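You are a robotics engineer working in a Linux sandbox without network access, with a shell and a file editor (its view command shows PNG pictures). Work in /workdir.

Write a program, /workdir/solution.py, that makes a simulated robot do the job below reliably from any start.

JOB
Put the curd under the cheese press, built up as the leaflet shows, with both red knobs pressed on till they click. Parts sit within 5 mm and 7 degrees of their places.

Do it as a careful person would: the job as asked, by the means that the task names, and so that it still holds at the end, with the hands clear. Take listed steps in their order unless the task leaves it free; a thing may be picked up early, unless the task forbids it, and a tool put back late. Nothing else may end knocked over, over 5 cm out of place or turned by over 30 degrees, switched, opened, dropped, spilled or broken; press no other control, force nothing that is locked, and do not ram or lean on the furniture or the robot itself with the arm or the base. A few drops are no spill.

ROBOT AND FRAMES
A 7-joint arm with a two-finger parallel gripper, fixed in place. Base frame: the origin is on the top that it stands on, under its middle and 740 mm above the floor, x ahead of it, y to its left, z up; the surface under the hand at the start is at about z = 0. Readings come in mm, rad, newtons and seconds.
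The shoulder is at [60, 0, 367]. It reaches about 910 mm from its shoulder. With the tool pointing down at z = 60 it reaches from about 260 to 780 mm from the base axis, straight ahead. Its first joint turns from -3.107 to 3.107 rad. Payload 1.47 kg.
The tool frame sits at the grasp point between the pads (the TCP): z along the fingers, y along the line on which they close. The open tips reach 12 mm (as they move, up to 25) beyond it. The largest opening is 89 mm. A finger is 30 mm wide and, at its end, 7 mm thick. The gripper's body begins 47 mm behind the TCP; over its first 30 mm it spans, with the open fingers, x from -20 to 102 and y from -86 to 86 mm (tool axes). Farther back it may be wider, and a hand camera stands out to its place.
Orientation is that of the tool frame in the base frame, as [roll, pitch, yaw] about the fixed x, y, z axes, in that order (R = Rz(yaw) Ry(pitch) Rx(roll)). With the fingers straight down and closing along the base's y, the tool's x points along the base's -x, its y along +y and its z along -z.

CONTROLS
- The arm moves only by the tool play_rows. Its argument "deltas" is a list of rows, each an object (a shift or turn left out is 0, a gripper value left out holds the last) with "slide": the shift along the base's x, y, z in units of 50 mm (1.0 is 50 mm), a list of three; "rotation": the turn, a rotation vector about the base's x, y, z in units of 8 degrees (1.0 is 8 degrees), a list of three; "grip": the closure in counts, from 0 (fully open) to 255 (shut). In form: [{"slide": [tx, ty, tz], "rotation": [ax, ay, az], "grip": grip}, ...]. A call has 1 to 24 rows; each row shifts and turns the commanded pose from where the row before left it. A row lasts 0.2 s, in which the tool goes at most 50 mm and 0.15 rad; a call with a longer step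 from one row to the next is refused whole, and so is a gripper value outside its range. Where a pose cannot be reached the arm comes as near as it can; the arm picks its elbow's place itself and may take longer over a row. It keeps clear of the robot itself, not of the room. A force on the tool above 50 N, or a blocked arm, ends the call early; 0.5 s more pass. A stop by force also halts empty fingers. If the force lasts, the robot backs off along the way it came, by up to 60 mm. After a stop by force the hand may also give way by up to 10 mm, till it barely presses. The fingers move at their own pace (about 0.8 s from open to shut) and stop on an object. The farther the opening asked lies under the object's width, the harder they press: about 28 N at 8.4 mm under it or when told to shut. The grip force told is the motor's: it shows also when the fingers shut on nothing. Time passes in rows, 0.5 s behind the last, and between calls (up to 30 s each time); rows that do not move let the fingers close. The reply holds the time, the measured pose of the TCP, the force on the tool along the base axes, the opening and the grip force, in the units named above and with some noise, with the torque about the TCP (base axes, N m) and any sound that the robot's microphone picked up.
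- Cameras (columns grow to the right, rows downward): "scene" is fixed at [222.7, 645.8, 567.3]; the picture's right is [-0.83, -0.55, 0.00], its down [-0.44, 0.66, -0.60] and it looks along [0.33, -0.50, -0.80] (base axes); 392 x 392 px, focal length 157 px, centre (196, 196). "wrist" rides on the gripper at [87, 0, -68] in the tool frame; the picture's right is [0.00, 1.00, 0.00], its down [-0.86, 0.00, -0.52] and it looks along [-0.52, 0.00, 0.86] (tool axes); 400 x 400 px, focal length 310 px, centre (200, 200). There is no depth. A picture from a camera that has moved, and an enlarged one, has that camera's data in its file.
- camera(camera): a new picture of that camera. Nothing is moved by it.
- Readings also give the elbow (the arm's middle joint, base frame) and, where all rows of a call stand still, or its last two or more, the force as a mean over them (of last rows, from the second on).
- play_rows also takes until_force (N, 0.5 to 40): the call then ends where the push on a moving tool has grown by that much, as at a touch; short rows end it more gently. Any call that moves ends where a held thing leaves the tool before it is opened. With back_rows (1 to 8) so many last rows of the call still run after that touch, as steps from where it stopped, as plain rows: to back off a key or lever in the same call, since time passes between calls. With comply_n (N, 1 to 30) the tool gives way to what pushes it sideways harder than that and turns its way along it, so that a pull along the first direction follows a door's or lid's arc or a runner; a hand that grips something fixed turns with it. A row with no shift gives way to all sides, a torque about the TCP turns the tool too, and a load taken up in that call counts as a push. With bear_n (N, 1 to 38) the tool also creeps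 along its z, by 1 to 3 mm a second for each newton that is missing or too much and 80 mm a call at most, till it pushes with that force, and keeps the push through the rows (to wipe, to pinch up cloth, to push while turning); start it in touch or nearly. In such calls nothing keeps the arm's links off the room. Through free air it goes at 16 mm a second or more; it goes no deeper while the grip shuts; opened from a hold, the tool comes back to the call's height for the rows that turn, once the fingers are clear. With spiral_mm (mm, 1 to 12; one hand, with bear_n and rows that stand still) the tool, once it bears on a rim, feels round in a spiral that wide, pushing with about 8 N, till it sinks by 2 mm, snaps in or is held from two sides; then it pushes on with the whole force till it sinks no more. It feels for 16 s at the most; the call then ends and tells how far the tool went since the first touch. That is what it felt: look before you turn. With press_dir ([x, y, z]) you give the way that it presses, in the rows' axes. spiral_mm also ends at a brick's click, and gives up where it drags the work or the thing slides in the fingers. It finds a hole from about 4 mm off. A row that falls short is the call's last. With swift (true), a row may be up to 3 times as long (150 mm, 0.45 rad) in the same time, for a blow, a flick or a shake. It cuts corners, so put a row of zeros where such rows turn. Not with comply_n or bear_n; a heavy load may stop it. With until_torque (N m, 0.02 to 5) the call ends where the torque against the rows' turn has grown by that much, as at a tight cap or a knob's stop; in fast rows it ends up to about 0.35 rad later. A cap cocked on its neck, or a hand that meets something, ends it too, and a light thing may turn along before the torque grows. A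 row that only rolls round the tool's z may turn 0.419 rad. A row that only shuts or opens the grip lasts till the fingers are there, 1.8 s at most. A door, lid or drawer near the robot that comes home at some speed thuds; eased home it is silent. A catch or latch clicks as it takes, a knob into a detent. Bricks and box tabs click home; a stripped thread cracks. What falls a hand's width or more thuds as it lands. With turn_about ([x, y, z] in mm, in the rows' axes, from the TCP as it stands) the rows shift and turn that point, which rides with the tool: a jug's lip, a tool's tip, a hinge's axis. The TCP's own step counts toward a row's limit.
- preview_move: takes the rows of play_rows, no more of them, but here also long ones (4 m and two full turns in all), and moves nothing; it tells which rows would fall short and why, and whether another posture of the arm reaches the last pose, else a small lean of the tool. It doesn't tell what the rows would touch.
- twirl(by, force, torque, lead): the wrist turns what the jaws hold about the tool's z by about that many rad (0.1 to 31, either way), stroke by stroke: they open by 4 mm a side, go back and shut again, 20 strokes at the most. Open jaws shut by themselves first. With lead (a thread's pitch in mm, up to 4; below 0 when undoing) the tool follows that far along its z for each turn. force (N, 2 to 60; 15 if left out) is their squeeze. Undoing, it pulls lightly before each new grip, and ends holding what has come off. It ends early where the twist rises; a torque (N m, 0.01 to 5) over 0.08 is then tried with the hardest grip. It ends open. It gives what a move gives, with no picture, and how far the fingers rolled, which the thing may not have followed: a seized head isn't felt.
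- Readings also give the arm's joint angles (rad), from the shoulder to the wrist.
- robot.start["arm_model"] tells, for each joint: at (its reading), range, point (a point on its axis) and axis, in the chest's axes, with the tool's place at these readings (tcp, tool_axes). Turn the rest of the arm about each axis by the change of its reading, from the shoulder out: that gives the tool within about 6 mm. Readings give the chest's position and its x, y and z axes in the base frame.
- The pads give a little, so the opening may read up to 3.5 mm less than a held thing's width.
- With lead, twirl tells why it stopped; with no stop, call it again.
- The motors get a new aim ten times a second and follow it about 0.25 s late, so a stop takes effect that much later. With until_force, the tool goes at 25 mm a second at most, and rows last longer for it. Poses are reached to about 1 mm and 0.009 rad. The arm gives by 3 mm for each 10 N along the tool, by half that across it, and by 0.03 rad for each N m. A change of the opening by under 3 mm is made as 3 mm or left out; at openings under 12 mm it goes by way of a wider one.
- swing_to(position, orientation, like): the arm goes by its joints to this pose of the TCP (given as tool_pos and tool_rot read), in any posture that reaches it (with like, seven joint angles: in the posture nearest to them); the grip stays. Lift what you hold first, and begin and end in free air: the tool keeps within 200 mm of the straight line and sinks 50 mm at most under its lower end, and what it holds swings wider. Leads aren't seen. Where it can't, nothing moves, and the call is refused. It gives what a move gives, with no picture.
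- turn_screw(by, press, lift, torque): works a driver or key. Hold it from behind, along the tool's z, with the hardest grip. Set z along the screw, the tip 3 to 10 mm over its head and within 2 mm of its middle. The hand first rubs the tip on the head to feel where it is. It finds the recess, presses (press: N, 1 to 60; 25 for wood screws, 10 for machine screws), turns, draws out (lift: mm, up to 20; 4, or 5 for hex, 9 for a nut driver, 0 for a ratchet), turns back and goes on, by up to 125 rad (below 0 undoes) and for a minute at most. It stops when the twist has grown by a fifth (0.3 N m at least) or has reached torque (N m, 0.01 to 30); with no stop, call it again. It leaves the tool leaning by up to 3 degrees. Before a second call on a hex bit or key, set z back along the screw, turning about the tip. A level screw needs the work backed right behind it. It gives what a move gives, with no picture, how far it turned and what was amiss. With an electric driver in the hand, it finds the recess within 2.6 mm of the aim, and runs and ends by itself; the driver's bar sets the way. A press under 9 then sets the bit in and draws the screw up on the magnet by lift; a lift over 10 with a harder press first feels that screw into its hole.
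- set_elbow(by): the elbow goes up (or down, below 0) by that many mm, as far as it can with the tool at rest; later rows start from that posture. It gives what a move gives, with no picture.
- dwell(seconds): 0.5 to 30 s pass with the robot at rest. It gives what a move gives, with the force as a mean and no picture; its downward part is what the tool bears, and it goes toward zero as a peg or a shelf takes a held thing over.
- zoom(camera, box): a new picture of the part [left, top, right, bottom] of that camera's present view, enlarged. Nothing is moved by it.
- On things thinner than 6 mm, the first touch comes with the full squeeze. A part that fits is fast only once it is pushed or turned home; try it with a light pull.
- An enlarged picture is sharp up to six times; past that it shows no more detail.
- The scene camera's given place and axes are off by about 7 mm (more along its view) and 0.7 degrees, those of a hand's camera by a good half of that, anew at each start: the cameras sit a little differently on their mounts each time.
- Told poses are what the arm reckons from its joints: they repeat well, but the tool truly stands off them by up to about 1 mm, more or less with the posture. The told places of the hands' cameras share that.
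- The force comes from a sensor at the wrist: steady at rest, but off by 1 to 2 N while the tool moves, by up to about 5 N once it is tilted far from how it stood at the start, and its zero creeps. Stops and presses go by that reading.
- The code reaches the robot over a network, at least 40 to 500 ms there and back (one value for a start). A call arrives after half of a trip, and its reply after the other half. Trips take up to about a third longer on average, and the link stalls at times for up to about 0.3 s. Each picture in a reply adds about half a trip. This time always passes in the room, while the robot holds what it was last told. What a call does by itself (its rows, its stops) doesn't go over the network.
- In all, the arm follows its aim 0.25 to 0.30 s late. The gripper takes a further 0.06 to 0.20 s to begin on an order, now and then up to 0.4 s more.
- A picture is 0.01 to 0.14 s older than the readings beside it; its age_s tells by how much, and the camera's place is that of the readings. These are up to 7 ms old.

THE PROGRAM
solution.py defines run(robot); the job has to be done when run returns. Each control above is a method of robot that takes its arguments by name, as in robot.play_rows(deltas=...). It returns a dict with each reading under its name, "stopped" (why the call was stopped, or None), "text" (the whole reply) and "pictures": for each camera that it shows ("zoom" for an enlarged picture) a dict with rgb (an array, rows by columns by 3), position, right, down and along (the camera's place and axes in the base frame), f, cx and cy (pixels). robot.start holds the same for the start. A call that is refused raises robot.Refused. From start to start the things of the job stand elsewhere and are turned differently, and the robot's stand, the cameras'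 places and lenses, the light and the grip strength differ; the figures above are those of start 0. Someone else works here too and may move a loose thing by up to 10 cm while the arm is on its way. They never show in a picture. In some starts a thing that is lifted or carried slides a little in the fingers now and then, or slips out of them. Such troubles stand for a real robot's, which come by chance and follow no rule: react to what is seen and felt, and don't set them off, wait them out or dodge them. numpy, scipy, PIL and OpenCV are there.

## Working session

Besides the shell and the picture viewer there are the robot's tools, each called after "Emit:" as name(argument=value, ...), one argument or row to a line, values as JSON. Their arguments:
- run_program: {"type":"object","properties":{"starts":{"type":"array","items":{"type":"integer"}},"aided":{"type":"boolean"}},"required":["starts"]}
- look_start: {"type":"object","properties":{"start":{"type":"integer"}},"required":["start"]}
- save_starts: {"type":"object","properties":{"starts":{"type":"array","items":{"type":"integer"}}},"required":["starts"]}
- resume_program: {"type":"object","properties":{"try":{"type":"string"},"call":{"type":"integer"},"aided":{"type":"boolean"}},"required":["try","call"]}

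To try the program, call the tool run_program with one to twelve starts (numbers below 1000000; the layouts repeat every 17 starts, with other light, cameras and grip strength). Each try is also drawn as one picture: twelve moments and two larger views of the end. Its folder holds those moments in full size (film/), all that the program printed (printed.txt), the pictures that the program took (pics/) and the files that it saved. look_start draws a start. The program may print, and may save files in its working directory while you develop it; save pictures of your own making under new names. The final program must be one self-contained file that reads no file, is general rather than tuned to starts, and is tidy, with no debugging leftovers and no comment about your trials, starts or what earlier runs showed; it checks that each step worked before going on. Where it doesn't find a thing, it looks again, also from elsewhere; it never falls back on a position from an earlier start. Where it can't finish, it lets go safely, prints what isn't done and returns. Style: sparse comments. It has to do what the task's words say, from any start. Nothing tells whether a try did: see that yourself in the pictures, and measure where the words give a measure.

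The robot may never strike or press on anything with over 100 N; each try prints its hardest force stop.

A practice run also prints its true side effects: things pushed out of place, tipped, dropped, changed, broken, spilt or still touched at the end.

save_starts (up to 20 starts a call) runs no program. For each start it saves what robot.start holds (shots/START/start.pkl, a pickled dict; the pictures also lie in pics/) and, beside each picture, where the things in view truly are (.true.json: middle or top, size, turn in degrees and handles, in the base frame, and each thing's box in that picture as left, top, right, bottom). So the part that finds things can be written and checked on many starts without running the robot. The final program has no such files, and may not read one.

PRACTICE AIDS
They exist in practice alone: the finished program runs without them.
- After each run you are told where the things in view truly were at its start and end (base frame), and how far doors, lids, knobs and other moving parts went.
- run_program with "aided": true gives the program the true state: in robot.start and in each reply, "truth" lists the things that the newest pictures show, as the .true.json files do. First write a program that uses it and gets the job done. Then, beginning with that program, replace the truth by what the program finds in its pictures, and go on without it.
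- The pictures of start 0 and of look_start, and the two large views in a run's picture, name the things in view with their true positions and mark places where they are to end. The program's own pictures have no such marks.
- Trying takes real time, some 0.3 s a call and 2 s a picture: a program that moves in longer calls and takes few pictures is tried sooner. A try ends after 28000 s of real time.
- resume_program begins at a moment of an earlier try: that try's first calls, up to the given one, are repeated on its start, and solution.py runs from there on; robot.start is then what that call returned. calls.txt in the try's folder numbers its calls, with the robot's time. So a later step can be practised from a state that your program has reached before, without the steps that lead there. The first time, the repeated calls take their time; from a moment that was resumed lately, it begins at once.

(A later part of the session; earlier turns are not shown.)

```bash
cd /workdir; cat runs/011_start9/log.txt | cut -c1-330
```

```text
   0.0    # 1 play_rows  None {"joints allow a turn about the tool's z of": [5.934, -1.047]} [0.0, 0.4, -0.3] [457.6, 67.2, 360.0] []
   1.2    # 2 play_rows  None {"joints allow a turn about the tool's z of": [3.491, -3.491]} [0.1, 0.3, 0.0] [458.0, 67.3, 360.0] []
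   6.3    # 3 set_elbow  None {'out of reach, approached as far as the arm can': 'row 1'} [0.1, 0.2, -0.2] [458.0, 67.1, 360.2] []
   7.4    # 4 set_elbow  None {'out of reach, approached as far as the arm can': 'row 1'} [0.0, 0.1, -0.2] [458.0, 67.0, 360.4] []
   8.4    # 5 set_elbow  None {'out of reach, approached as far as the arm can': 'row 1'} [0.0, 0.2, -0.4] [458.0, 67.0, 360.3] []
   9.3    # 6 play_rows  None {"joints allow a turn about the tool's z of": [4.014, -4.014]} [-0.3, 0.3, 0.0] [422.2, -59.4, 364.3] []
  13.2    # 7 set_elbow  None {'out of reach, approached as far as the arm can': 'row 1'} [0.3, 0.6, -0.2] [422.7, -59.1, 363.8] []
  14.2    # 8 set_elbow  None {'out of reach, approached as far as the arm can': 'row 1'} [0.4, 0.3, -0.3] [422.8, -59.0, 363.8] []
  15.3    # 9 set_elbow  None {'out of reach, approached as far as the arm can': 'row 1'} [0.4, 0.3, -0.3] [422.8, -59.1, 363.9] []
  16.2    # 11 play_rows  None {"joints allow a turn about the tool's z of": [3.316, -3.84]} [0.5, 0.2, -0.3] [420.7, 182.9, 364.4] []
  18.8    # 13 play_rows  None {"joints allow a turn about the tool's z of": [3.665, -3.84]} [0.5, 0.3, -0.2] [367.3, 370.5, 359.2] []
  21.3    # 15 play_rows  None {"joints allow a turn about the tool's z of": [3.491, -3.665]} [0.3, -0.1, -0.3] [376.7, 593.6, 359.8] []
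  23.8    # 17 play_rows  None {"joints allow a turn about the tool's z of": [3.491, -3.84]} [0.4, 0.5, -0.4] [215.2, 450.0, 359.2] []
  26.1    # 19 play_rows  None {"joints allow a turn about the tool's z of": [3.142, -4.538]} [0.0, 0.4, -0.1] [318.4, 123.3, 349.6] []
  29.7    # 21 play_rows  None {"joints allow a turn about the tool's z of": [0.698, -5.236]} [0.0, 0.3, 0.2] [349.8, 278.7, 188.0] []
  62.6    # 23 play_rows  None {"joints allow a turn about the tool's z of": [2.269, -4.363]} [0.0, 0.4, 0.0] [360.6, 292.6, 188.1] []
  66.7    # 25 play_rows  None {"joints allow a turn about the tool's z of": [3.665, -2.443]} [0.2, 0.2, -0.2] [350.6, 303.4, 187.9] []
  70.1    # 27 play_rows  None {"joints allow a turn about the tool's z of": [5.236, -0.698]} [0.3, 0.3, 0.0] [335.7, 292.8, 188.1] []
  74.2 survey mount [ 0.49  1.2  -0.5 ] [] [('first knob', [177.0, 7.0, 27.0], 0), ('second knob', [389.0, -38.0, 27.0], 0)]
  74.2 PICK whey dish #28
  74.2    # 29 play_rows  None {'mean force': [0.28, 0.32, -0.02], "joints allow a turn about the tool's z of": [5.236, -0.698]} [0.3, 0.3, 0.0] [335.8, 292.8, 188.1] []
  77.8    # 30 play_rows  None {"joints allow a turn about the tool's z of": [3.491, -2.618]} [0.3, 0.2, 0.1] [314.0, -123.0, 131.1] []
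  83.3    # 31 play_rows  None {"joints allow a turn about the tool's z of": [3.316, -2.618]} [0.0, -0.1, -0.2] [304.4, -133.3, 128.6] []
  84.3   confirm True pic0 like 0.63 err[-0.38  0.37  0.19] tilt 0.2/0
  84.3    # 33 play_rows  None {"joints allow a turn about the tool's z of": [3.316, -2.793]} [0.1, 0.0, 0.1] [293.3, -135.1, 91.9] []
  86.6    # 34 play_rows  None {"joints allow a turn about the tool's z of": [3.316, -2.793]} [0.0, 0.1, 0.2] [294.2, -134.5, 90.8] []
  87.5   steer 1 [-0.1   0.49  0.23] rot [-0.17 -0.23 -0.5 ]
  87.5    # 35 play_rows  None {"joints allow a turn about the tool's z of": [4.363, -3.142]} [0.3, 0.1, 0.2] [283.2, -136.1, 47.1] []
  90.3    # 36 play_rows  None {'mean force': [0.13, -0.03, 0.05], "joints allow a turn about the tool's z of": [4.363, -3.142]} [0.1, -0.1, 0.2] [283.0, -135.8, 46.4] []
  91.6    # 37 play_rows  None {"joints allow a turn about the tool's z of": [3.491, -2.793]} [-0.1, 0.3, -1.4] [282.1, -135.9, 77.5] []
  93.2   picked #37 direct=True cost 7 pitch -15 aside 0 width 4.8 force [-0.1  0.3 -1.4]
  93.2    # 38 play_rows  None {"joints allow a turn about the tool's z of": [2.793, -4.189]} [-0.1, -0.1, -1.3] [367.7, 241.0, 132.0] []
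  98.7    # 39 play_rows  None {"joints allow a turn about the tool's z of": [2.793, -4.189]} [-0.2, 0.2, -1.2] [367.5, 241.3, 123.7] []
  99.6    # 40 set_elbow  None {'out of reach, approached as far as the arm can': 'row 1'} [0.2, 0.3, -1.3] [367.6, 241.5, 124.0] []
 100.8   held pic1 like 0.62 err[-2.78 -0.23 -0.99] tilt 1.1/1 like 0.76 err[-0.31  0.41 -0.05] tilt 0.0/0 d [-0.91 -0.75  1.32] [ 0.72 -0.55 -0.19] guides [ 0.09  0.08 -0.05]
 100.8    # 42 play_rows  None {"joints allow a turn about the tool's z of": [3.491, -4.189]} [-0.2, 0.1, -1.1] [368.9, 241.1, 108.8] []
 102.3   held pic2 like 0.59 err[-3.21  0.34 -1.37] tilt 0.2/1 like 0.74 err[-0.21  0.45 -0.18] tilt 0.0/0 d [ 0.04 -0.29  0.27] [ 0.14 -0.05 -0.03] guides [ 0.1   0.03 -0.13]
 102.3    # 44 play_rows  None {"joints allow a turn about the tool's z of": [3.491, -4.189]} [-0.1, 0.3, -1.0] [369.8, 242.0, 107.3] []
 103.3   steer 1 [0.11 0.1  0.08] rot [-0.12 -0.05 -0.39]
 103.3    # 45 play_rows STOP stopped in row 13: the force on the tool changed by as much as was asked; the commanded pose now lies on the row's line, as far along as the tool got {"joints allow a turn about the tool's z of": [3.491, -4.189], 'stopped in row 13': "the force on the tool changed by as much as was asked; the comman
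 106.5   inserted [ 0.33 -0.32 -1.37] [-0.4  0.1  0.6]
 106.5    # 46 play_rows  None {'mean force': [-0.25, 0.1, 0.18], "joints allow a turn about the tool's z of": [3.491, -4.189]} [-0.2, 0.1, 0.1] [370.3, 241.8, 91.9] []
 107.5    # 47 play_rows  None {"joints allow a turn about the tool's z of": [2.793, -3.491]} [0.1, 0.1, 0.0] [390.9, 249.1, 174.5] []
 109.4   in_place True pic3 like 0.64 err[-0.33  0.49  0.39] tilt 0.3/0 off [ 0.1  -2.87  0.08]
 109.4 PICK draining rack #48
 109.4    # 49 play_rows  None {'mean force': [0.02, 0.02, -0.05], "joints allow a turn about the tool's z of": [2.793, -3.491]} [0.0, 0.0, 0.0] [390.8, 249.1, 174.2] []
 110.8    # 50 play_rows  None {"joints allow a turn about the tool's z of": [5.236, -2.443]} [0.2, 0.2, -0.1] [469.7, -66.8, 130.6] []
 113.7   confirm True pic4 like 0.80 err[-0.37  0.49 -0.57] tilt 0.1/0
 113.7    # 52 play_rows  None {"joints allow a turn about the tool's z of": [5.236, -2.443]} [0.3, 0.0, -0.1] [469.2, -66.9, 91.8] []
 115.5    # 53 play_rows  None {"joints allow a turn about the tool's z of": [5.236, -2.443]} [0.0, 0.1, -0.1] [469.7, -68.1, 92.2] []
 116.4   steer 1 [-0.1   0.54  0.23] rot [-0.25  0.32  0.04]
 116.4    # 54 play_rows  None {"joints allow a turn about the tool's z of": [5.236, -2.618]} [0.3, 0.3, -0.1] [470.2, -68.1, 48.1] []
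 119.2    # 55 play_rows  None {'mean force': [0.29, 0.16, -0.07], "joints allow a turn about the tool's z of": [5.236, -2.618]} [0.3, 0.2, -0.1] [470.2, -68.1, 48.0] []
 120.4    # 56 play_rows  None {"joints allow a turn about the tool's z of": [5.236, -2.443]} [0.1, 0.3, -0.7] [470.1, -67.8, 77.6] []
 122.1   picked #56 direct=True cost 7 pitch 0 aside 0 width 4.8 force [ 0.1  0.3 -0.7]
 122.1    # 57 play_rows  None {"joints allow a turn about the tool's z of": [3.84, -2.967]} [0.3, 0.3, -0.7] [350.6, 292.5, 152.7] []
 127.6    # 58 play_rows  None {"joints allow a turn about the tool's z of": [3.84, -2.967]} [0.1, 0.2, -0.3] [351.3, 292.6, 136.0] []
 128.6   held pic5 like 0.73 err[ 0.01 -0.51  0.11] tilt 0.3/0 like 0.54 err[-0.34  0.31  0.4 ] tilt 0.3/0 d [-0.48 -0.44 -0.68] [-0.05  0.04  0.01] guides [-0.01 -0.18  0.01]
 128.6    # 60 play_rows  None {"joints allow a turn about the tool's z of": [4.538, -2.967]} [0.3, 0.3, -0.5] [351.4, 292.4, 118.2] []
 130.1   held pic6 like 0.72 err[-1.09 -0.47 -0.09] tilt 0.3/0 like 0.43 err[-0.63  0.35  0.42] tilt 0.3/0 d [ 0.25 -0.21  0.4 ] [-0.02  0.09  0.06] guides [-0.29  0.04  0.02]
 130.1    # 62 play_rows  None {"joints allow a turn about the tool's z of": [4.538, -2.967]} [0.3, 0.4, -0.3] [351.7, 292.7, 118.3] []
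 131.1    # 63 play_rows  None {"joints allow a turn about the tool's z of": [4.538, -2.967]} [0.4, 0.3, -0.5] [352.0, 291.9, 116.9] []
 132.0    # 64 play_rows  None {"joints allow a turn about the tool's z of": [4.538, -2.967]} [0.4, 0.2, -0.4] [351.8, 292.6, 117.7] []
 132.8    # 65 play_rows  None {"joints allow a turn about the tool's z of": [4.538, -2.967]} [0.3, 0.3, -0.4] [352.2, 291.5, 117.5] []
 133.7   steer 4 [-0.33  0.65  0.11] rot [-0.2   0.17  0.19]
 133.7    # 66 play_rows STOP stopped in row 15: the force on the tool changed by as much as was asked; the commanded pose now lies on the row's line, as far along as the tool got {"joints allow a turn about the tool's z of": [4.538, -3.142], 'stopped in row 15': "the force on the tool changed by as much as was asked; the comman
 137.3   inserted [0.83 0.15 0.39] [0.3 0.1 0.4]
 137.3    # 67 play_rows  None {'mean force': [0.36, 0.1, 0.01], "joints allow a turn about the tool's z of": [4.538, -3.142]} [0.3, 0.1, -0.1] [352.7, 292.3, 96.9] []
 138.5    # 68 play_rows  None {"joints allow a turn about the tool's z of": [3.665, -2.269]} [0.3, 0.1, 0.0] [352.0, 291.6, 181.9] []
 140.4   in_place True pic7 like 0.80 err[-0.75  0.44 -0.36] tilt 0.1/0 off [ 0.06 -3.46  0.33]
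 140.4 PICK curd hoop #69
 140.4    # 70 play_rows  None {'mean force': [0.32, 0.05, -0.12], "joints allow a turn about the tool's z of": [3.665, -2.269]} [0.4, 0.1, -0.1] [352.0, 291.5, 181.6] []
 143.4    # 71 play_rows  None {"joints allow a turn about the tool's z of": [3.142, -3.142]} [0.1, 0.3, -0.2] [502.8, 41.6, 177.2] []
 146.9   confirm True pic8 like 0.77 err[-0.18  0.53  0.04] tilt 0.1/0
 146.9    # 73 play_rows  None {"joints allow a turn about the tool's z of": [3.84, -3.665]} [0.5, 0.1, 0.1] [498.4, 40.7, 137.3] []
 149.7    # 74 play_rows  None {"joints allow a turn about the tool's z of": [3.84, -3.665]} [0.4, 0.2, 0.0] [497.4, 41.5, 137.0] []
 150.5    # 75 play_rows  None {"joints allow a turn about the tool's z of": [3.84, -3.665]} [0.4, 0.2, 0.1] [497.9, 40.6, 137.0] []
 151.4    # 76 play_rows  None {"joints allow a turn about the tool's z of": [3.84, -3.665]} [0.2, 0.2, -0.2] [498.6, 41.8, 137.1] []
 152.2    # 77 play_rows  None {"joints allow a turn about the tool's z of": [3.84, -3.665]} [0.3, 0.3, 0.0] [497.9, 40.6, 136.8] []
 153.1   steer 4 [0.2  0.62 0.25] rot [ 0.01 -0.01  0.07]
 153.1    # 78 play_rows  None {"joints allow a turn about the tool's z of": [3.84, -3.665]} [0.3, 0.1, 0.2] [492.0, 39.5, 92.2] []
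 155.9    # 79 play_rows  None {'mean force': [0.28, 0.02, 0.2], "joints allow a turn about the tool's z of": [3.84, -3.665]} [0.2, 0.0, 0.1] [492.0, 39.6, 92.2] []
 157.2    # 80 play_rows  None {"joints allow a turn about the tool's z of": [3.84, -3.665]} [0.5, 0.2, -3.4] [492.5, 39.9, 122.2] []
 158.8   picked #80 direct=True cost 2 pitch -7 aside 0 width 6.8 force [ 0.5  0.2 -3.4]
 158.8    # 81 play_rows  None {"joints allow a turn about the tool's z of": [3.142, -3.665]} [0.1, 0.1, -2.9] [382.3, 263.5, 188.1] []
 162.9   held pic9 like 0.71 err[-0.66  0.62  0.18] tilt 0.1/0 like 0.52 err[-0.76  0.55 -0.35] tilt 0.1/0 d [-0.67 -0.43 -0.06] [-0.04  0.03  0.01] guides [-0.01  0.11  0.  ]
 162.9    # 83 play_rows  None {"joints allow a turn about the tool's z of": [3.142, -3.665]} [0.0, 0.3, -2.9] [382.8, 263.5, 170.9] []
 164.4   held pic10 like 0.72 err[0.1  0.78 0.89] tilt 0.1/0 like 0.59 err[-0.79  0.64 -0.33] tilt 0.1/0 d [0.33 0.07 0.04] [-0.01  0.03  0.  ] guides [-0.03  0.09  0.02]
 164.4    # 85 play_rows  None {"joints allow a turn about the tool's z of": [3.142, -3.665]} [0.5, 0.5, -3.1] [383.1, 264.6, 170.0] []
 165.5   steer 1 [-0.19 -0.08 -0.09] rot [ 0.1  -0.02 -0.03]
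 165.5    # 86 play_rows STOP stopped in row 13: the force on the tool changed by as much as was asked; the commanded pose now lies on the row's line, as far along as the tool got {"joints allow a turn about the tool's z of": [3.142, -3.665], 'stopped in row 13': "the force on the tool changed by as much as was asked; the comman
 168.7   inserted [ 0.25 -0.15  1.28] [ 0.1  0.5 -2.5]
 168.7    # 87 play_rows  None {'mean force': [0.17, 0.27, -0.53], "joints allow a turn about the tool's z of": [3.142, -3.665]} [0.3, 0.2, 0.1] [383.2, 264.2, 155.0] []
 169.9    # 88 play_rows  None {"joints allow a turn about the tool's z of": [3.142, -2.967]} [0.3, 0.3, 0.1] [391.0, 273.1, 239.6] []
 171.8   in_place True pic11 like 0.78 err[-0.11  0.47  0.23] tilt 0.3/0 off [ 0.12 -4.09  1.41]
 171.8 PICK follower #89
 171.8    # 90 play_rows  None {'mean force': [0.18, 0.34, -0.03], "joints allow a turn about the tool's z of": [3.142, -2.967]} [0.2, 0.4, 0.0] [391.0, 273.0, 239.1] []
 174.0    # 91 play_rows  None {"joints allow a turn about the tool's z of": [3.665, -3.665]} [0.4, 0.0, 0.1] [538.5, 201.5, 158.9] []
 176.3   confirm True pic12 like 0.59 err[-0.6   0.92  0.13] tilt 0.1/0
 176.3    # 93 play_rows  None {"joints allow a turn about the tool's z of": [3.665, -3.665]} [0.2, 0.2, 0.1] [538.9, 201.1, 118.0] []
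 178.5   steer 0 [ 0.54 -0.09  0.11] rot [-0.18  0.04 -0.07]
 178.5    # 94 play_rows  None {"joints allow a turn about the tool's z of": [3.665, -3.665]} [0.4, 0.2, 0.1] [539.3, 201.4, 73.7] []
 181.3    # 95 play_rows  None {'mean force': [0.33, 0.3, 0.2], "joints allow a turn about the tool's z of": [3.665, -3.665]} [0.6, 0.2, 0.1] [539.2, 201.3, 73.6] []
 183.1    # 96 play_rows  None {"joints allow a turn about the tool's z of": [3.665, -3.665]} [0.1, 0.3, -0.8] [538.7, 200.8, 103.0] []
 184.8   picked #96 direct=True cost 4 pitch 0 aside 0 width 35.6 force [ 0.1  0.3 -0.8]
 184.8    # 97 play_rows  None {"joints allow a turn about the tool's z of": [3.142, -2.967]} [0.5, 0.1, -0.6] [352.4, 292.6, 232.6] []
 189.1   held pic13 like 0.62 err[-0.99  0.27  0.86] tilt 0.2/0 like 0.58 err[-0.23  0.59  0.24] tilt 0.3/0 d [ 0.08 -0.57  0.27] [ 0.01 -0.15  0.  ] guides [-0.12  0.12  0.01]
 189.1    # 99 play_rows  None {"joints allow a turn about the tool's z of": [2.967, -2.967]} [0.2, 0.0, -0.7] [353.0, 291.8, 215.7] []
 190.5   held pic14 like 0.61 err[-0.6   0.46  0.06] tilt 0.2/0 like 0.24 err[-0.23  0.59  0.24] tilt 0.3/0 d [-0.11 -0.2  -0.1 ] [ 0.1   0.07 -0.  ] guides [0. 0. 0.]
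 190.5    # 101 play_rows  None {"joints allow a turn about the tool's z of": [2.967, -2.967]} [0.3, 0.1, -0.5] [352.8, 291.7, 214.7] []
 191.8    # 102 play_rows  None {"joints allow a turn about the tool's z of": [2.967, -2.967]} [0.2, 0.0, -0.6] [353.8, 292.2, 214.3] []
 192.6    # 103 play_rows  None {"joints allow a turn about the tool's z of": [2.967, -2.967]} [0.0, 0.1, -0.6] [353.8, 292.2, 214.3] []
 193.5    # 104 play_rows  None {"joints allow a turn about the tool's z of": [2.967, -2.967]} [0.2, 0.2, -0.4] [352.9, 291.5, 214.9] []
 194.3   steer 4 [ 0.44  0.29 -0.45] rot [ 0.1  -0.19 -0.18]
 194.3    # 105 play_rows STOP stopped in row 16: the force on the tool changed by as much as was asked; the commanded pose now lies on the row's line, as far along as the tool got {"joints allow a turn about the tool's z of": [2.967, -3.84], 'stopped in row 16': "the force on the tool changed by as much as was asked; the comman
 198.0   inserted [-0.45 -0.47  1.25] [0.2 0.3 0.6]
 198.0    # 106 play_rows  None {'mean force': [0.25, 0.34, 0.18], "joints allow a turn about the tool's z of": [2.967, -3.84]} [0.4, 0.4, 0.2] [352.7, 291.4, 181.6] []
 199.2    # 107 play_rows  None {"joints allow a turn about the tool's z of": [3.142, -2.967]} [0.2, 0.4, 0.0] [352.9, 291.4, 266.6] []
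 201.1   in_place True pic15 like 0.69 err[-1.04 -0.08 -1.59] tilt 0.6/0 off [-0.42 -3.16 -0.41]
 201.1 PICK first guide rod #108
 201.1    # 109 play_rows  None {'mean force': [0.17, 0.2, 0.14], "joints allow a turn about the tool's z of": [3.142, -2.967]} [0.1, 0.2, 0.2] [352.9, 291.4, 266.3] []
 206.0    # 110 play_rows  None {"joints allow a turn about the tool's z of": [2.443, -4.538]} [0.0, 0.2, 0.1] [304.6, 98.3, 326.5] []
 208.2   confirm True pic16 like 0.54 err[-1.49 -0.19 -0.92] tilt 0.1/0
 208.2    # 112 play_rows  None {"joints allow a turn about the tool's z of": [2.443, -4.363]} [0.0, 0.3, 0.4] [294.3, 94.5, 286.2] []
 210.6    # 113 play_rows  None {"joints allow a turn about the tool's z of": [2.443, -4.363]} [0.2, 0.3, 0.4] [294.4, 93.8, 286.2] []
 211.4   steer 1 [-0.35  0.02  0.31] rot [-0.21  0.24  0.17]
 211.4    # 114 play_rows  None {"joints allow a turn about the tool's z of": [2.618, -4.189]} [0.0, 0.3, 0.5] [283.3, 88.7, 242.7] []
 214.2    # 115 play_rows  None {'mean force': [0.15, 0.28, 0.5], "joints allow a turn about the tool's z of": [2.618, -4.189]} [0.2, 0.3, 0.5] [283.3, 88.7, 242.8] []
 215.5    # 116 play_rows  None {"joints allow a turn about the tool's z of": [2.269, -4.363]} [0.2, 0.1, -1.1] [283.1, 88.7, 272.4] []
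 217.1   picked #116 direct=True cost 4 pitch -15 aside 0 width 16.0 force [ 0.2  0.1 -1.1]
 217.1    # 117 play_rows  None {"joints allow a turn about the tool's z of": [3.142, -2.967]} [0.0, 0.2, -1.0] [350.8, 199.2, 310.3] []
 220.2   held pic17 like 0.59 err[-2.23 -1.51 -2.83] tilt 1.2/0 like 0.86 err[-0.21  0.43 -0.19] tilt 0.0/0 d [ 2.36 -0.04  1.84] [-0.    1.14 -0.  ] guides [ 0.01 -0.01 -0.  ]
 220.2    # 119 play_rows  None {"joints allow a turn about the tool's z of": [3.142, -2.967]} [0.1, 0.1, -0.9] [353.0, 201.3, 295.1] []
 221.6   held pic18 like 0.60 err[-4.09 -1.56 -3.79] tilt 1.0/0 like 0.77 err[-0.22  0.47 -0.19] tilt 0.0/0 d [ 0.03 -0.31  0.83] [ 0.12  0.56 -0.04] guides [-0.02  0.04 -0.01]
 221.6    # 121 play_rows  None {"joints allow a turn about the tool's z of": [3.142, -2.967]} [0.0, 0.2, -0.8] [352.1, 199.5, 295.9] []
 222.6    # 122 play_rows  None {"joints allow a turn about the tool's z of": [3.142, -2.967]} [-0.1, 0.2, -0.9] [352.2, 199.7, 295.7] []
 223.5    # 123 play_rows  None {"joints allow a turn about the tool's z of": [3.142, -2.967]} [0.1, 0.4, -0.9] [352.0, 200.6, 295.0] []
 224.3    # 124 play_rows  None {"joints allow a turn about the tool's z of": [3.142, -2.967]} [0.2, 0.3, -0.8] [351.8, 200.6, 295.6] []
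 225.2   steer 4 [-0.02 -0.5   0.02] rot [-0.12  0.43  0.15]
 225.2    # 125 play_rows STOP stopped in row 16: the force on the tool changed by as much as was asked; the commanded pose now lies on the row's line, as far along as the tool got {"joints allow a turn about the tool's z of": [3.142, -2.967], 'stopped in row 16': "the force on the tool changed by as much as was asked; the comma
 228.9   inserted [0.32 0.5  2.28] [0.  0.3 0.6]
 228.9    # 126 play_rows  None {'mean force': [0.14, 0.33, 0.35], "joints allow a turn about the tool's z of": [3.142, -2.967]} [0.2, 0.4, 0.2] [351.0, 200.2, 263.8] []
 229.9    # 127 play_rows  None {"joints allow a turn about the tool's z of": [3.142, -2.967]} [0.0, 0.4, 0.0] [370.2, 212.8, 345.7] []
 231.8   in_place False pic19 like 0.74 err[-2.19 -0.37  0.22] tilt 1.1/0 off [-0.79  1.74  6.47]
 231.8 Traceback (most recent call last):
  File "solution.py", line 1521, in run
    try: b.build(); print('done',b.done)
         ~~~~~~~^^
  File "solution.py", line 1450, in build
    self.fit_part(n)
    ~~~~~~~~~~~~~^^^
  File "solution.py", line 1429, in fit_part
    raise Trouble('it does not sit in its place')
<run_path>.Trouble: it does not sit in its place
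```

```bash
cd /workdir/dev; wc -l *.py; cat build.sh; cat a_geo.py b_kit.py
```

```text
   224 a_geo.py
    24 armfit.py
    74 b_kit.py
   243 c_arm.py
   179 d_vis.py
   123 e_find.py
   223 f_plan.py
   185 g_bench.py
   204 h_job.py
    17 kin0.py
  1473 lib.py
  1455 lib_core.py
    26 p1.py
    48 p_collect.py
    40 probe_head.py
     7 t_board.py
    18 t_cal.py
    12 t_cal2.py
    22 t_col.py
    19 t_dims.py
    21 t_find.py
    15 t_knob.py
    16 t_leaf.py
    26 t_plan.py
    33 t_plan2.py
    27 t_prof.py
    34 t_prof2.py
    20 t_why.py
    22 truth.py
    18 truthworld.py
    22 viz.py
    51 z_dev.py
  4921 total
#!/bin/bash
cd /workdir
cat dev/a_geo.py dev/b_kit.py dev/c_arm.py dev/d_vis.py $(ls dev/e_*.py dev/f_*.py dev/g_*.py dev/h_*.py 2>/dev/null) > dev/lib_core.py
cat dev/lib_core.py dev/truthworld.py > dev/lib.py
if [ -n "$1" ]; then cat dev/lib.py "$@" > solution.py; else cat dev/lib_core.py > solution.py; fi
"""Builds the cheese press as its leaflet shows. Lengths are in mm, angles in rad, forces in N."""
import itertools

import cv2
import numpy as np
from scipy.spatial.transform import Rotation

UP = np.array([0.0, 0.0, 1.0])
EYE = np.eye(3)
SHOULDER = np.array([60.0, 0.0, 367.0])


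class Trouble(Exception):
    """A step did not work out."""


# ---------------------------------------------------------------- geometry

def vec(*values):
    return np.array(values, float)


def unit(v):
    return v / np.maximum(np.linalg.norm(v, axis=-1, keepdims=True), 1e-9)


def wrap(angle):
    return (angle + np.pi) % (2 * np.pi) - np.pi


def turn(rotvec):
    return Rotation.from_rotvec(rotvec).as_matrix()


def turn_between(start, end):
    return Rotation.from_matrix(end @ start.T).as_rotvec()


def spin(angle):
    return turn(np.multiply.outer(angle, UP))


def leaning_to(axis):
    """The shortest rotation that takes the vertical to this axis."""
    hinge = np.cross(UP, axis)
    sine = np.linalg.norm(hinge)
    return turn((hinge / sine if sine > 1e-9 else EYE[0]) * np.arctan2(sine, axis[2]))


def hand_turn(yaw, pitch=0.0):
    """Fingers down with the camera towards yaw; a positive pitch raises the camera's side."""
    return spin(yaw) @ turn(np.multiply.outer(pitch, -EYE[1])) @ np.diag([1.0, -1.0, -1.0])


def circle(r, z, count=10):
    angles = np.arange(count) * 2 * np.pi / count
    return np.c_[r * np.cos(angles), r * np.sin(angles), np.full(count, z)]


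def bearing(point):
    return np.arctan2(point[..., 1] - SHOULDER[1], point[..., 0] - SHOULDER[0])


def radius(point):
    return np.hypot(point[..., 0] - SHOULDER[0], point[..., 1] - SHOULDER[1])


class Pose:
    def __init__(self, p=(0, 0, 0), R=EYE):
        self.p, self.R = np.array(p, float), np.array(R, float)

    def __matmul__(self, other):
        return Pose(self.at(other.p), self.R @ other.R)

    def at(self, local):
        return np.asarray(local, float) @ self.R.T + self.p

    def local(self, point):
        return (point - self.p) @ self.R

    def inverse(self):
        return Pose(-self.p @ self.R, self.R.T)

    def shifted(self, by):
        return Pose(self.p + by, self.R)

    def raised(self, by):
        return self.shifted(UP * by)

    @property
    def axis(self):
        return self.R[:, 2]

    @property
    def tilt(self):
        return np.arccos(np.clip(self.R[2, 2], -1, 1))

    @property
    def yaw(self):
        return np.arctan2(self.R[1, 0], self.R[0, 0])


class Box:
    def __init__(self, low, high, R=EYE):
        self.R = R
        self.middle, self.half = (vec(*low) + high) / 2, (vec(*high) - low) / 2

    def distance(self, points):
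        q = np.abs(points @ self.R - self.middle) - self.half
        return np.linalg.norm(np.maximum(q, 0), axis=-1) + np.minimum(q.max(-1), 0)

    def blocks(self, starts, rays):
        o, d = starts @ self.R - self.middle, rays @ self.R + 1e-9
        a, b = (-self.half + 0.2 - o) / d, (self.half - 0.2 - o) / d
        return np.minimum(np.maximum(a, b).min(1), 1) > np.maximum(np.minimum(a, b).max(1), 0)

    def skin(self, step=14):
        axes = [np.linspace(-h, h, int(2 * h / step) + 2) for h in self.half]
        grid = np.array(list(itertools.product(*axes)))
        return (grid[(np.abs(grid) > self.half - 0.01).sum(1) >= 2] + self.middle) @ self.R.T

    def edges(self):
        corners = np.array(list(itertools.product((-1, 1), repeat=3)))
        return [tuple(self.R @ (self.middle + self.half * c) for c in (a, b))
                for a, b in itertools.combinations(corners, 2) if (a != b).sum() == 1]


class Tube:
    def __init__(self, outer, z0, z1, inner=0.0, x=0.0, y=0.0):
        self.outer, self.inner = outer, inner
        self.middle, self.half = vec(x, y, (z0 + z1) / 2), (z1 - z0) / 2

    def distance(self, points):
        o = points - self.middle
        r = np.hypot(o[..., 0], o[..., 1])
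        across = np.maximum(r - self.outer, self.inner - r) if self.inner else r - self.outer
        along = np.abs(o[..., 2]) - self.half
        return np.hypot(np.maximum(across, 0), np.maximum(along, 0)) + np.minimum(np.maximum(across, along), 0)

    def blocks(self, starts, rays):
        o, d = starts - self.middle, rays + 1e-9
        t0, t1 = (-self.half + 0.2 - o[:, 2]) / d[:, 2], (self.half - 0.2 - o[:, 2]) / d[:, 2]
        a, b, c = (d[:, :2] ** 2).sum(1), (o[:, :2] * d[:, :2]).sum(1), (o[:, :2] ** 2).sum(1)

        def chord(r):
            root = np.sqrt(np.maximum(b * b - a * (c - r * r), 0))
            return (-b - root) / a, (-b + root) / a

        near, far = chord(self.outer - 0.2)
        near, far = np.maximum(np.maximum(np.minimum(t0, t1), 0), near), np.minimum(np.minimum(np.maximum(t0, t1), 1), far)
        if not self.inner:
            return far > near
        enters, leaves = chord(self.inner + 0.2)
        return (far > near) & ((near < enters) | (far > leaves))

    def skin(self, step=14):
        a = np.linspace(0, 2 * np.pi, int(2 * np.pi * self.outer / step) + 5)[1:]
        levels = np.linspace(-self.half, self.half, int(self.half / step) + 2)
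        return np.array([(self.outer * np.cos(t), self.outer * np.sin(t), z) for t in a for z in levels]) + self.middle


class Shape:
    """Solids for clearance and hiding; rings (r, z, x, y), walls (r, z0, z1, x, y) and lines that show as edges.

    The tint (log red and log blue against green, and their tolerances) is expected at the spots."""

    def __init__(self, solids, rings=(), walls=(), lines=(), round_=True, step=4.0, tint=None, spots=None):
        self.solids, self.round, self.step, self.tint, self.spots = solids, round_, step, tint, spots
        self.walls = [tuple(w) + (0, 0) * (len(w) == 3) for w in walls]
        self.skin = np.vstack([s.skin() for s in solids])
        self.height = self.skin[:, 2].max()
        self.width = np.hypot(self.skin[:, 0], self.skin[:, 1]).max()
        self.middle = UP * self.height / 2
        self.reach = np.linalg.norm(self.skin - self.middle, axis=1).max()
        self.ends = self.skin[np.r_[self.skin.argmin(0), self.skin.argmax(0)]]
        points, tangents = [], []
        for ring in rings:
            r, z, x, y = tuple(ring) + (0, 0) * (len(ring) == 2)
            a = np.linspace(0, 2 * np.pi, max(20, int(2 * np.pi * r / step)), endpoint=False)
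            points.append(np.c_[x + r * np.cos(a), y + r * np.sin(a), z + 0 * a])
            tangents.append(np.c_[-np.sin(a), np.cos(a), 0 * a])
        for a, b in lines:
            a, b = vec(*a), vec(*b)
            count = max(2, int(np.linalg.norm(b - a) / step))
            points.append(a + np.outer((np.arange(count) + 0.5) / count, b - a))
            tangents.append(np.tile(unit(b - a), (count, 1)))
        self.points, self.tangents = np.vstack(points), np.vstack(tangents)

    def outline(self, eye):
        """Edge points and their directions for an eye at this place in the shape's frame."""
        points, tangents = [self.points], [self.tangents]
        for r, z0, z1, x, y in self.walls:
            gap = np.hypot(eye[0] - x, eye[1] - y)
            if gap > r + 1:
                count = max(2, int((z1 - z0) / self.step))
                z = z0 + (np.arange(count) + 0.5) / count * (z1 - z0)
                for side in (-1, 1):
                    a = np.arctan2(eye[1] - y, eye[0] - x) + side * np.arccos(r / gap)
                    points.append(np.c_[x + r * np.cos(a) + 0 * z, y + r * np.sin(a) + 0 * z, z])
                    tangents.append(np.tile(UP, (count, 1)))
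        return np.vstack(points), np.vstack(tangents)


class Thing:
    def __init__(self, name, shape, pose=None):
        self.name, self.shape, self.pose = name, shape, pose

    @property
    def middle(self):
        return self.pose.at(self.shape.middle)

    def moved_to(self, pose):
        return Thing(self.name, self.shape, pose)

    def distance(self, points):
        local = self.pose.local(points)
        return np.min([s.distance(local) for s in self.shape.solids], axis=0)

    def hides(self, points, eye):
        local = self.pose.local(points)
        rays = self.pose.local(eye) - local
        return np.any([s.blocks(local, rays) for s in self.shape.solids], axis=0)


# ---------------------------------------------------------------- the kit

BOARD_TOP, BASE_HEIGHT, ROD_SPAN = 14.0, 45.0, 95.0
GREY, BROWN, WOOD = (0.09, -0.14, 0.11, 0.13), (0.35, -0.31, 0.13, 0.16), (0.25, -0.41, 0.18, 0.18)


def weight_shape(r, height):
    rings = [(r, 0), (r, height), (7.25, 0), (5.75, 1.5), (5.75, height - 1.5), (7.25, height)]
    return Shape([Tube(r, 0, height, 7.25), Tube(8, 1.5, height - 1.5, 5.75)], rings, [(r, 0, height)], step=3,
                 tint=GREY, spots=circle(r / 2 + 4, height - 1))


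def bar_shape(length, width, height, hole, tint, solids=(), rings=(), walls=()):
    slab = Box((-length / 2, -width / 2, 0), (length / 2, width / 2, height))
    holes = [(hole, z, x, 0) for x in (-ROD_SPAN, ROD_SPAN) for z in (0, height)]
    spots = np.array([(x, y * width, height - 1) for x in (-70, -45, -20, 20, 45, 70) for y in (-0.25, 0.25)])
    return Shape([slab, *solids], holes + list(rings), walls, slab.edges(), round_=False, tint=tint, spots=spots)


def rack_shape():
    slats = [Box((-half, y - 2.5, 0), (half, y + 2.5, 14)) for y, half in ((-30, 35), (0, 47), (30, 35))]
    lines = [(a, b) for s in slats for a, b in s.edges() if a[2] == b[2] > 0 and a[1] == b[1]]
    return Shape([Tube(51.5, 0, 24.5, 47), Tube(51.5, 24, 26, 48.5), *slats],
                 [(51.5, 0), (51.5, 26), (48.5, 26), (47, 24.5), (47, 0)], [(51.5, 0, 26)], lines, round_=False,
                 tint=(-0.3, -0.38, 0.25, 0.25), spots=circle(49.3, 24, 14))


def board_shape():
    slab = Box((-390, -220, 0), (390, 100, BOARD_TOP))
    return Shape([slab], lines=[(a, b) for a, b in slab.edges() if a[2] == b[2] > 0], round_=False, step=12)


def holders_shape():
    sockets = [Tube(13, 0, 34, 9, x, 65) for x in (-205, 205)]
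    rests = [Box((x - 5, -212, 0), (x + 5, -168, 30)) for x in (90, 210)]
    rests += [Box((303, y - 5, 0), (367, y + 5, 30)) for y in (-100, 20)]
    return Shape(sockets + rests, [(13, 34, x, 65) for x in (-205, 205)], round_=False)


def leaflet_shape():
    sheet = Box((-210, -3.5, 5), (210, 3.5, 302), turn(vec(-0.524, 0, 0)))
    spots = np.array([(x, -4, z) for x in np.linspace(-195, 195, 8) for z in (20, 100, 180)]) @ sheet.R.T
    return Shape([sheet, Box((-170, 85, 0), (170, 195, 130)), Box((-210, 0, 0), (210, 195, 4))],
                 lines=[(a, b) for a, b in sheet.edges() if (a @ sheet.R)[1] < 0 and (b @ sheet.R)[1] < 0],
                 round_=False, step=10, tint=(0.08, -0.16, 0.12, 0.14), spots=spots)


def stand_shape():
    plate = Box((-145, -130, 76), (142, 225, 102))
    return Shape([plate, Tube(115, 0, 80), Tube(66, 100, 367, 0, 60, 0), Tube(45, 100, 1000, 0, -105, 175)],
                 lines=plate.edges(), round_=False, step=50)


PEGS = [(x, y) for x in (-43.5, 43.5) for y in (-43.5, 43.5)]
BOARD, HOLDERS, LEAFLET, RACK, STAND = board_shape(), holders_shape(), leaflet_shape(), rack_shape(), stand_shape()
BASE = bar_shape(240, 150, BASE_HEIGHT, 8.5, WOOD, [Tube(4, 45, 55, 0, x, y) for x, y in PEGS],
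                 [(r, z, x, y) for x, y in PEGS for r, z in ((4, 45), (2, 55))])
DISH = Shape([Tube(56, 0, 19, 53), Tube(56, 18, 20, 54), Tube(56, 0, 3)],
             [(56, 0), (56, 20), (54, 20), (53, 19), (53, 3)], [(56, 0, 20)], tint=GREY, spots=circle(38, 3))
HOOP = Shape([Tube(45, 0, 73.5, 40.75), Tube(45, 73, 75, 42.25), Tube(45, 0, 45)],
             [(45, 0), (45, 75), (42.25, 75), (40.75, 73.5), (40.75, 45)], [(45, 0, 75)],
             tint=(0.08, -0.22, 0.12, 0.22), spots=circle(30, 50))
FOLLOWER = Shape([Tube(39.5, 0, 12), Tube(18, 12, 58), Tube(17, 57, 59)],
                 [(39.5, 1), (39.5, 12), (18, 12), (18, 58), (17, 59)], [(39.5, 1, 12), (18, 12, 58)],
                 tint=BROWN, spots=np.vstack([circle(31, 11), circle(10, 57, 4)]))
ROD = Shape([Tube(8, 0, 230), Tube(5, 230, 255.5), Tube(3.5, 255, 257)],
            [(8, 1.5), (8, 230), (6.5, 231.5), (5, 255.5), (3.5, 257)], [(8, 2, 230), (5, 232, 255)], step=3)
PRESS_BAR = bar_shape(236, 48, 16, 8.75, WOOD, [Tube(5, 16, 74.5), Tube(3, 74, 76)], [(5, 74.5), (3, 76)], [(5, 16, 74)])
TIE_BAR = bar_shape(220, 28, 14, 5.6, BROWN)
LARGE, MEDIUM, SMALL = weight_shape(29, 22), weight_shape(24, 18), weight_shape(19, 16)
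KNOB = Shape([Tube(13, 0, 16), Tube(11, 15, 18), Tube(9, 17, 20)], [(13, 0), (13, 16), (9, 20), (7, 0)],
             [(13, 0, 16)], step=2, tint=(0.9, -0.22, 0.5, 0.25), spots=circle(8, 10, 6))
```

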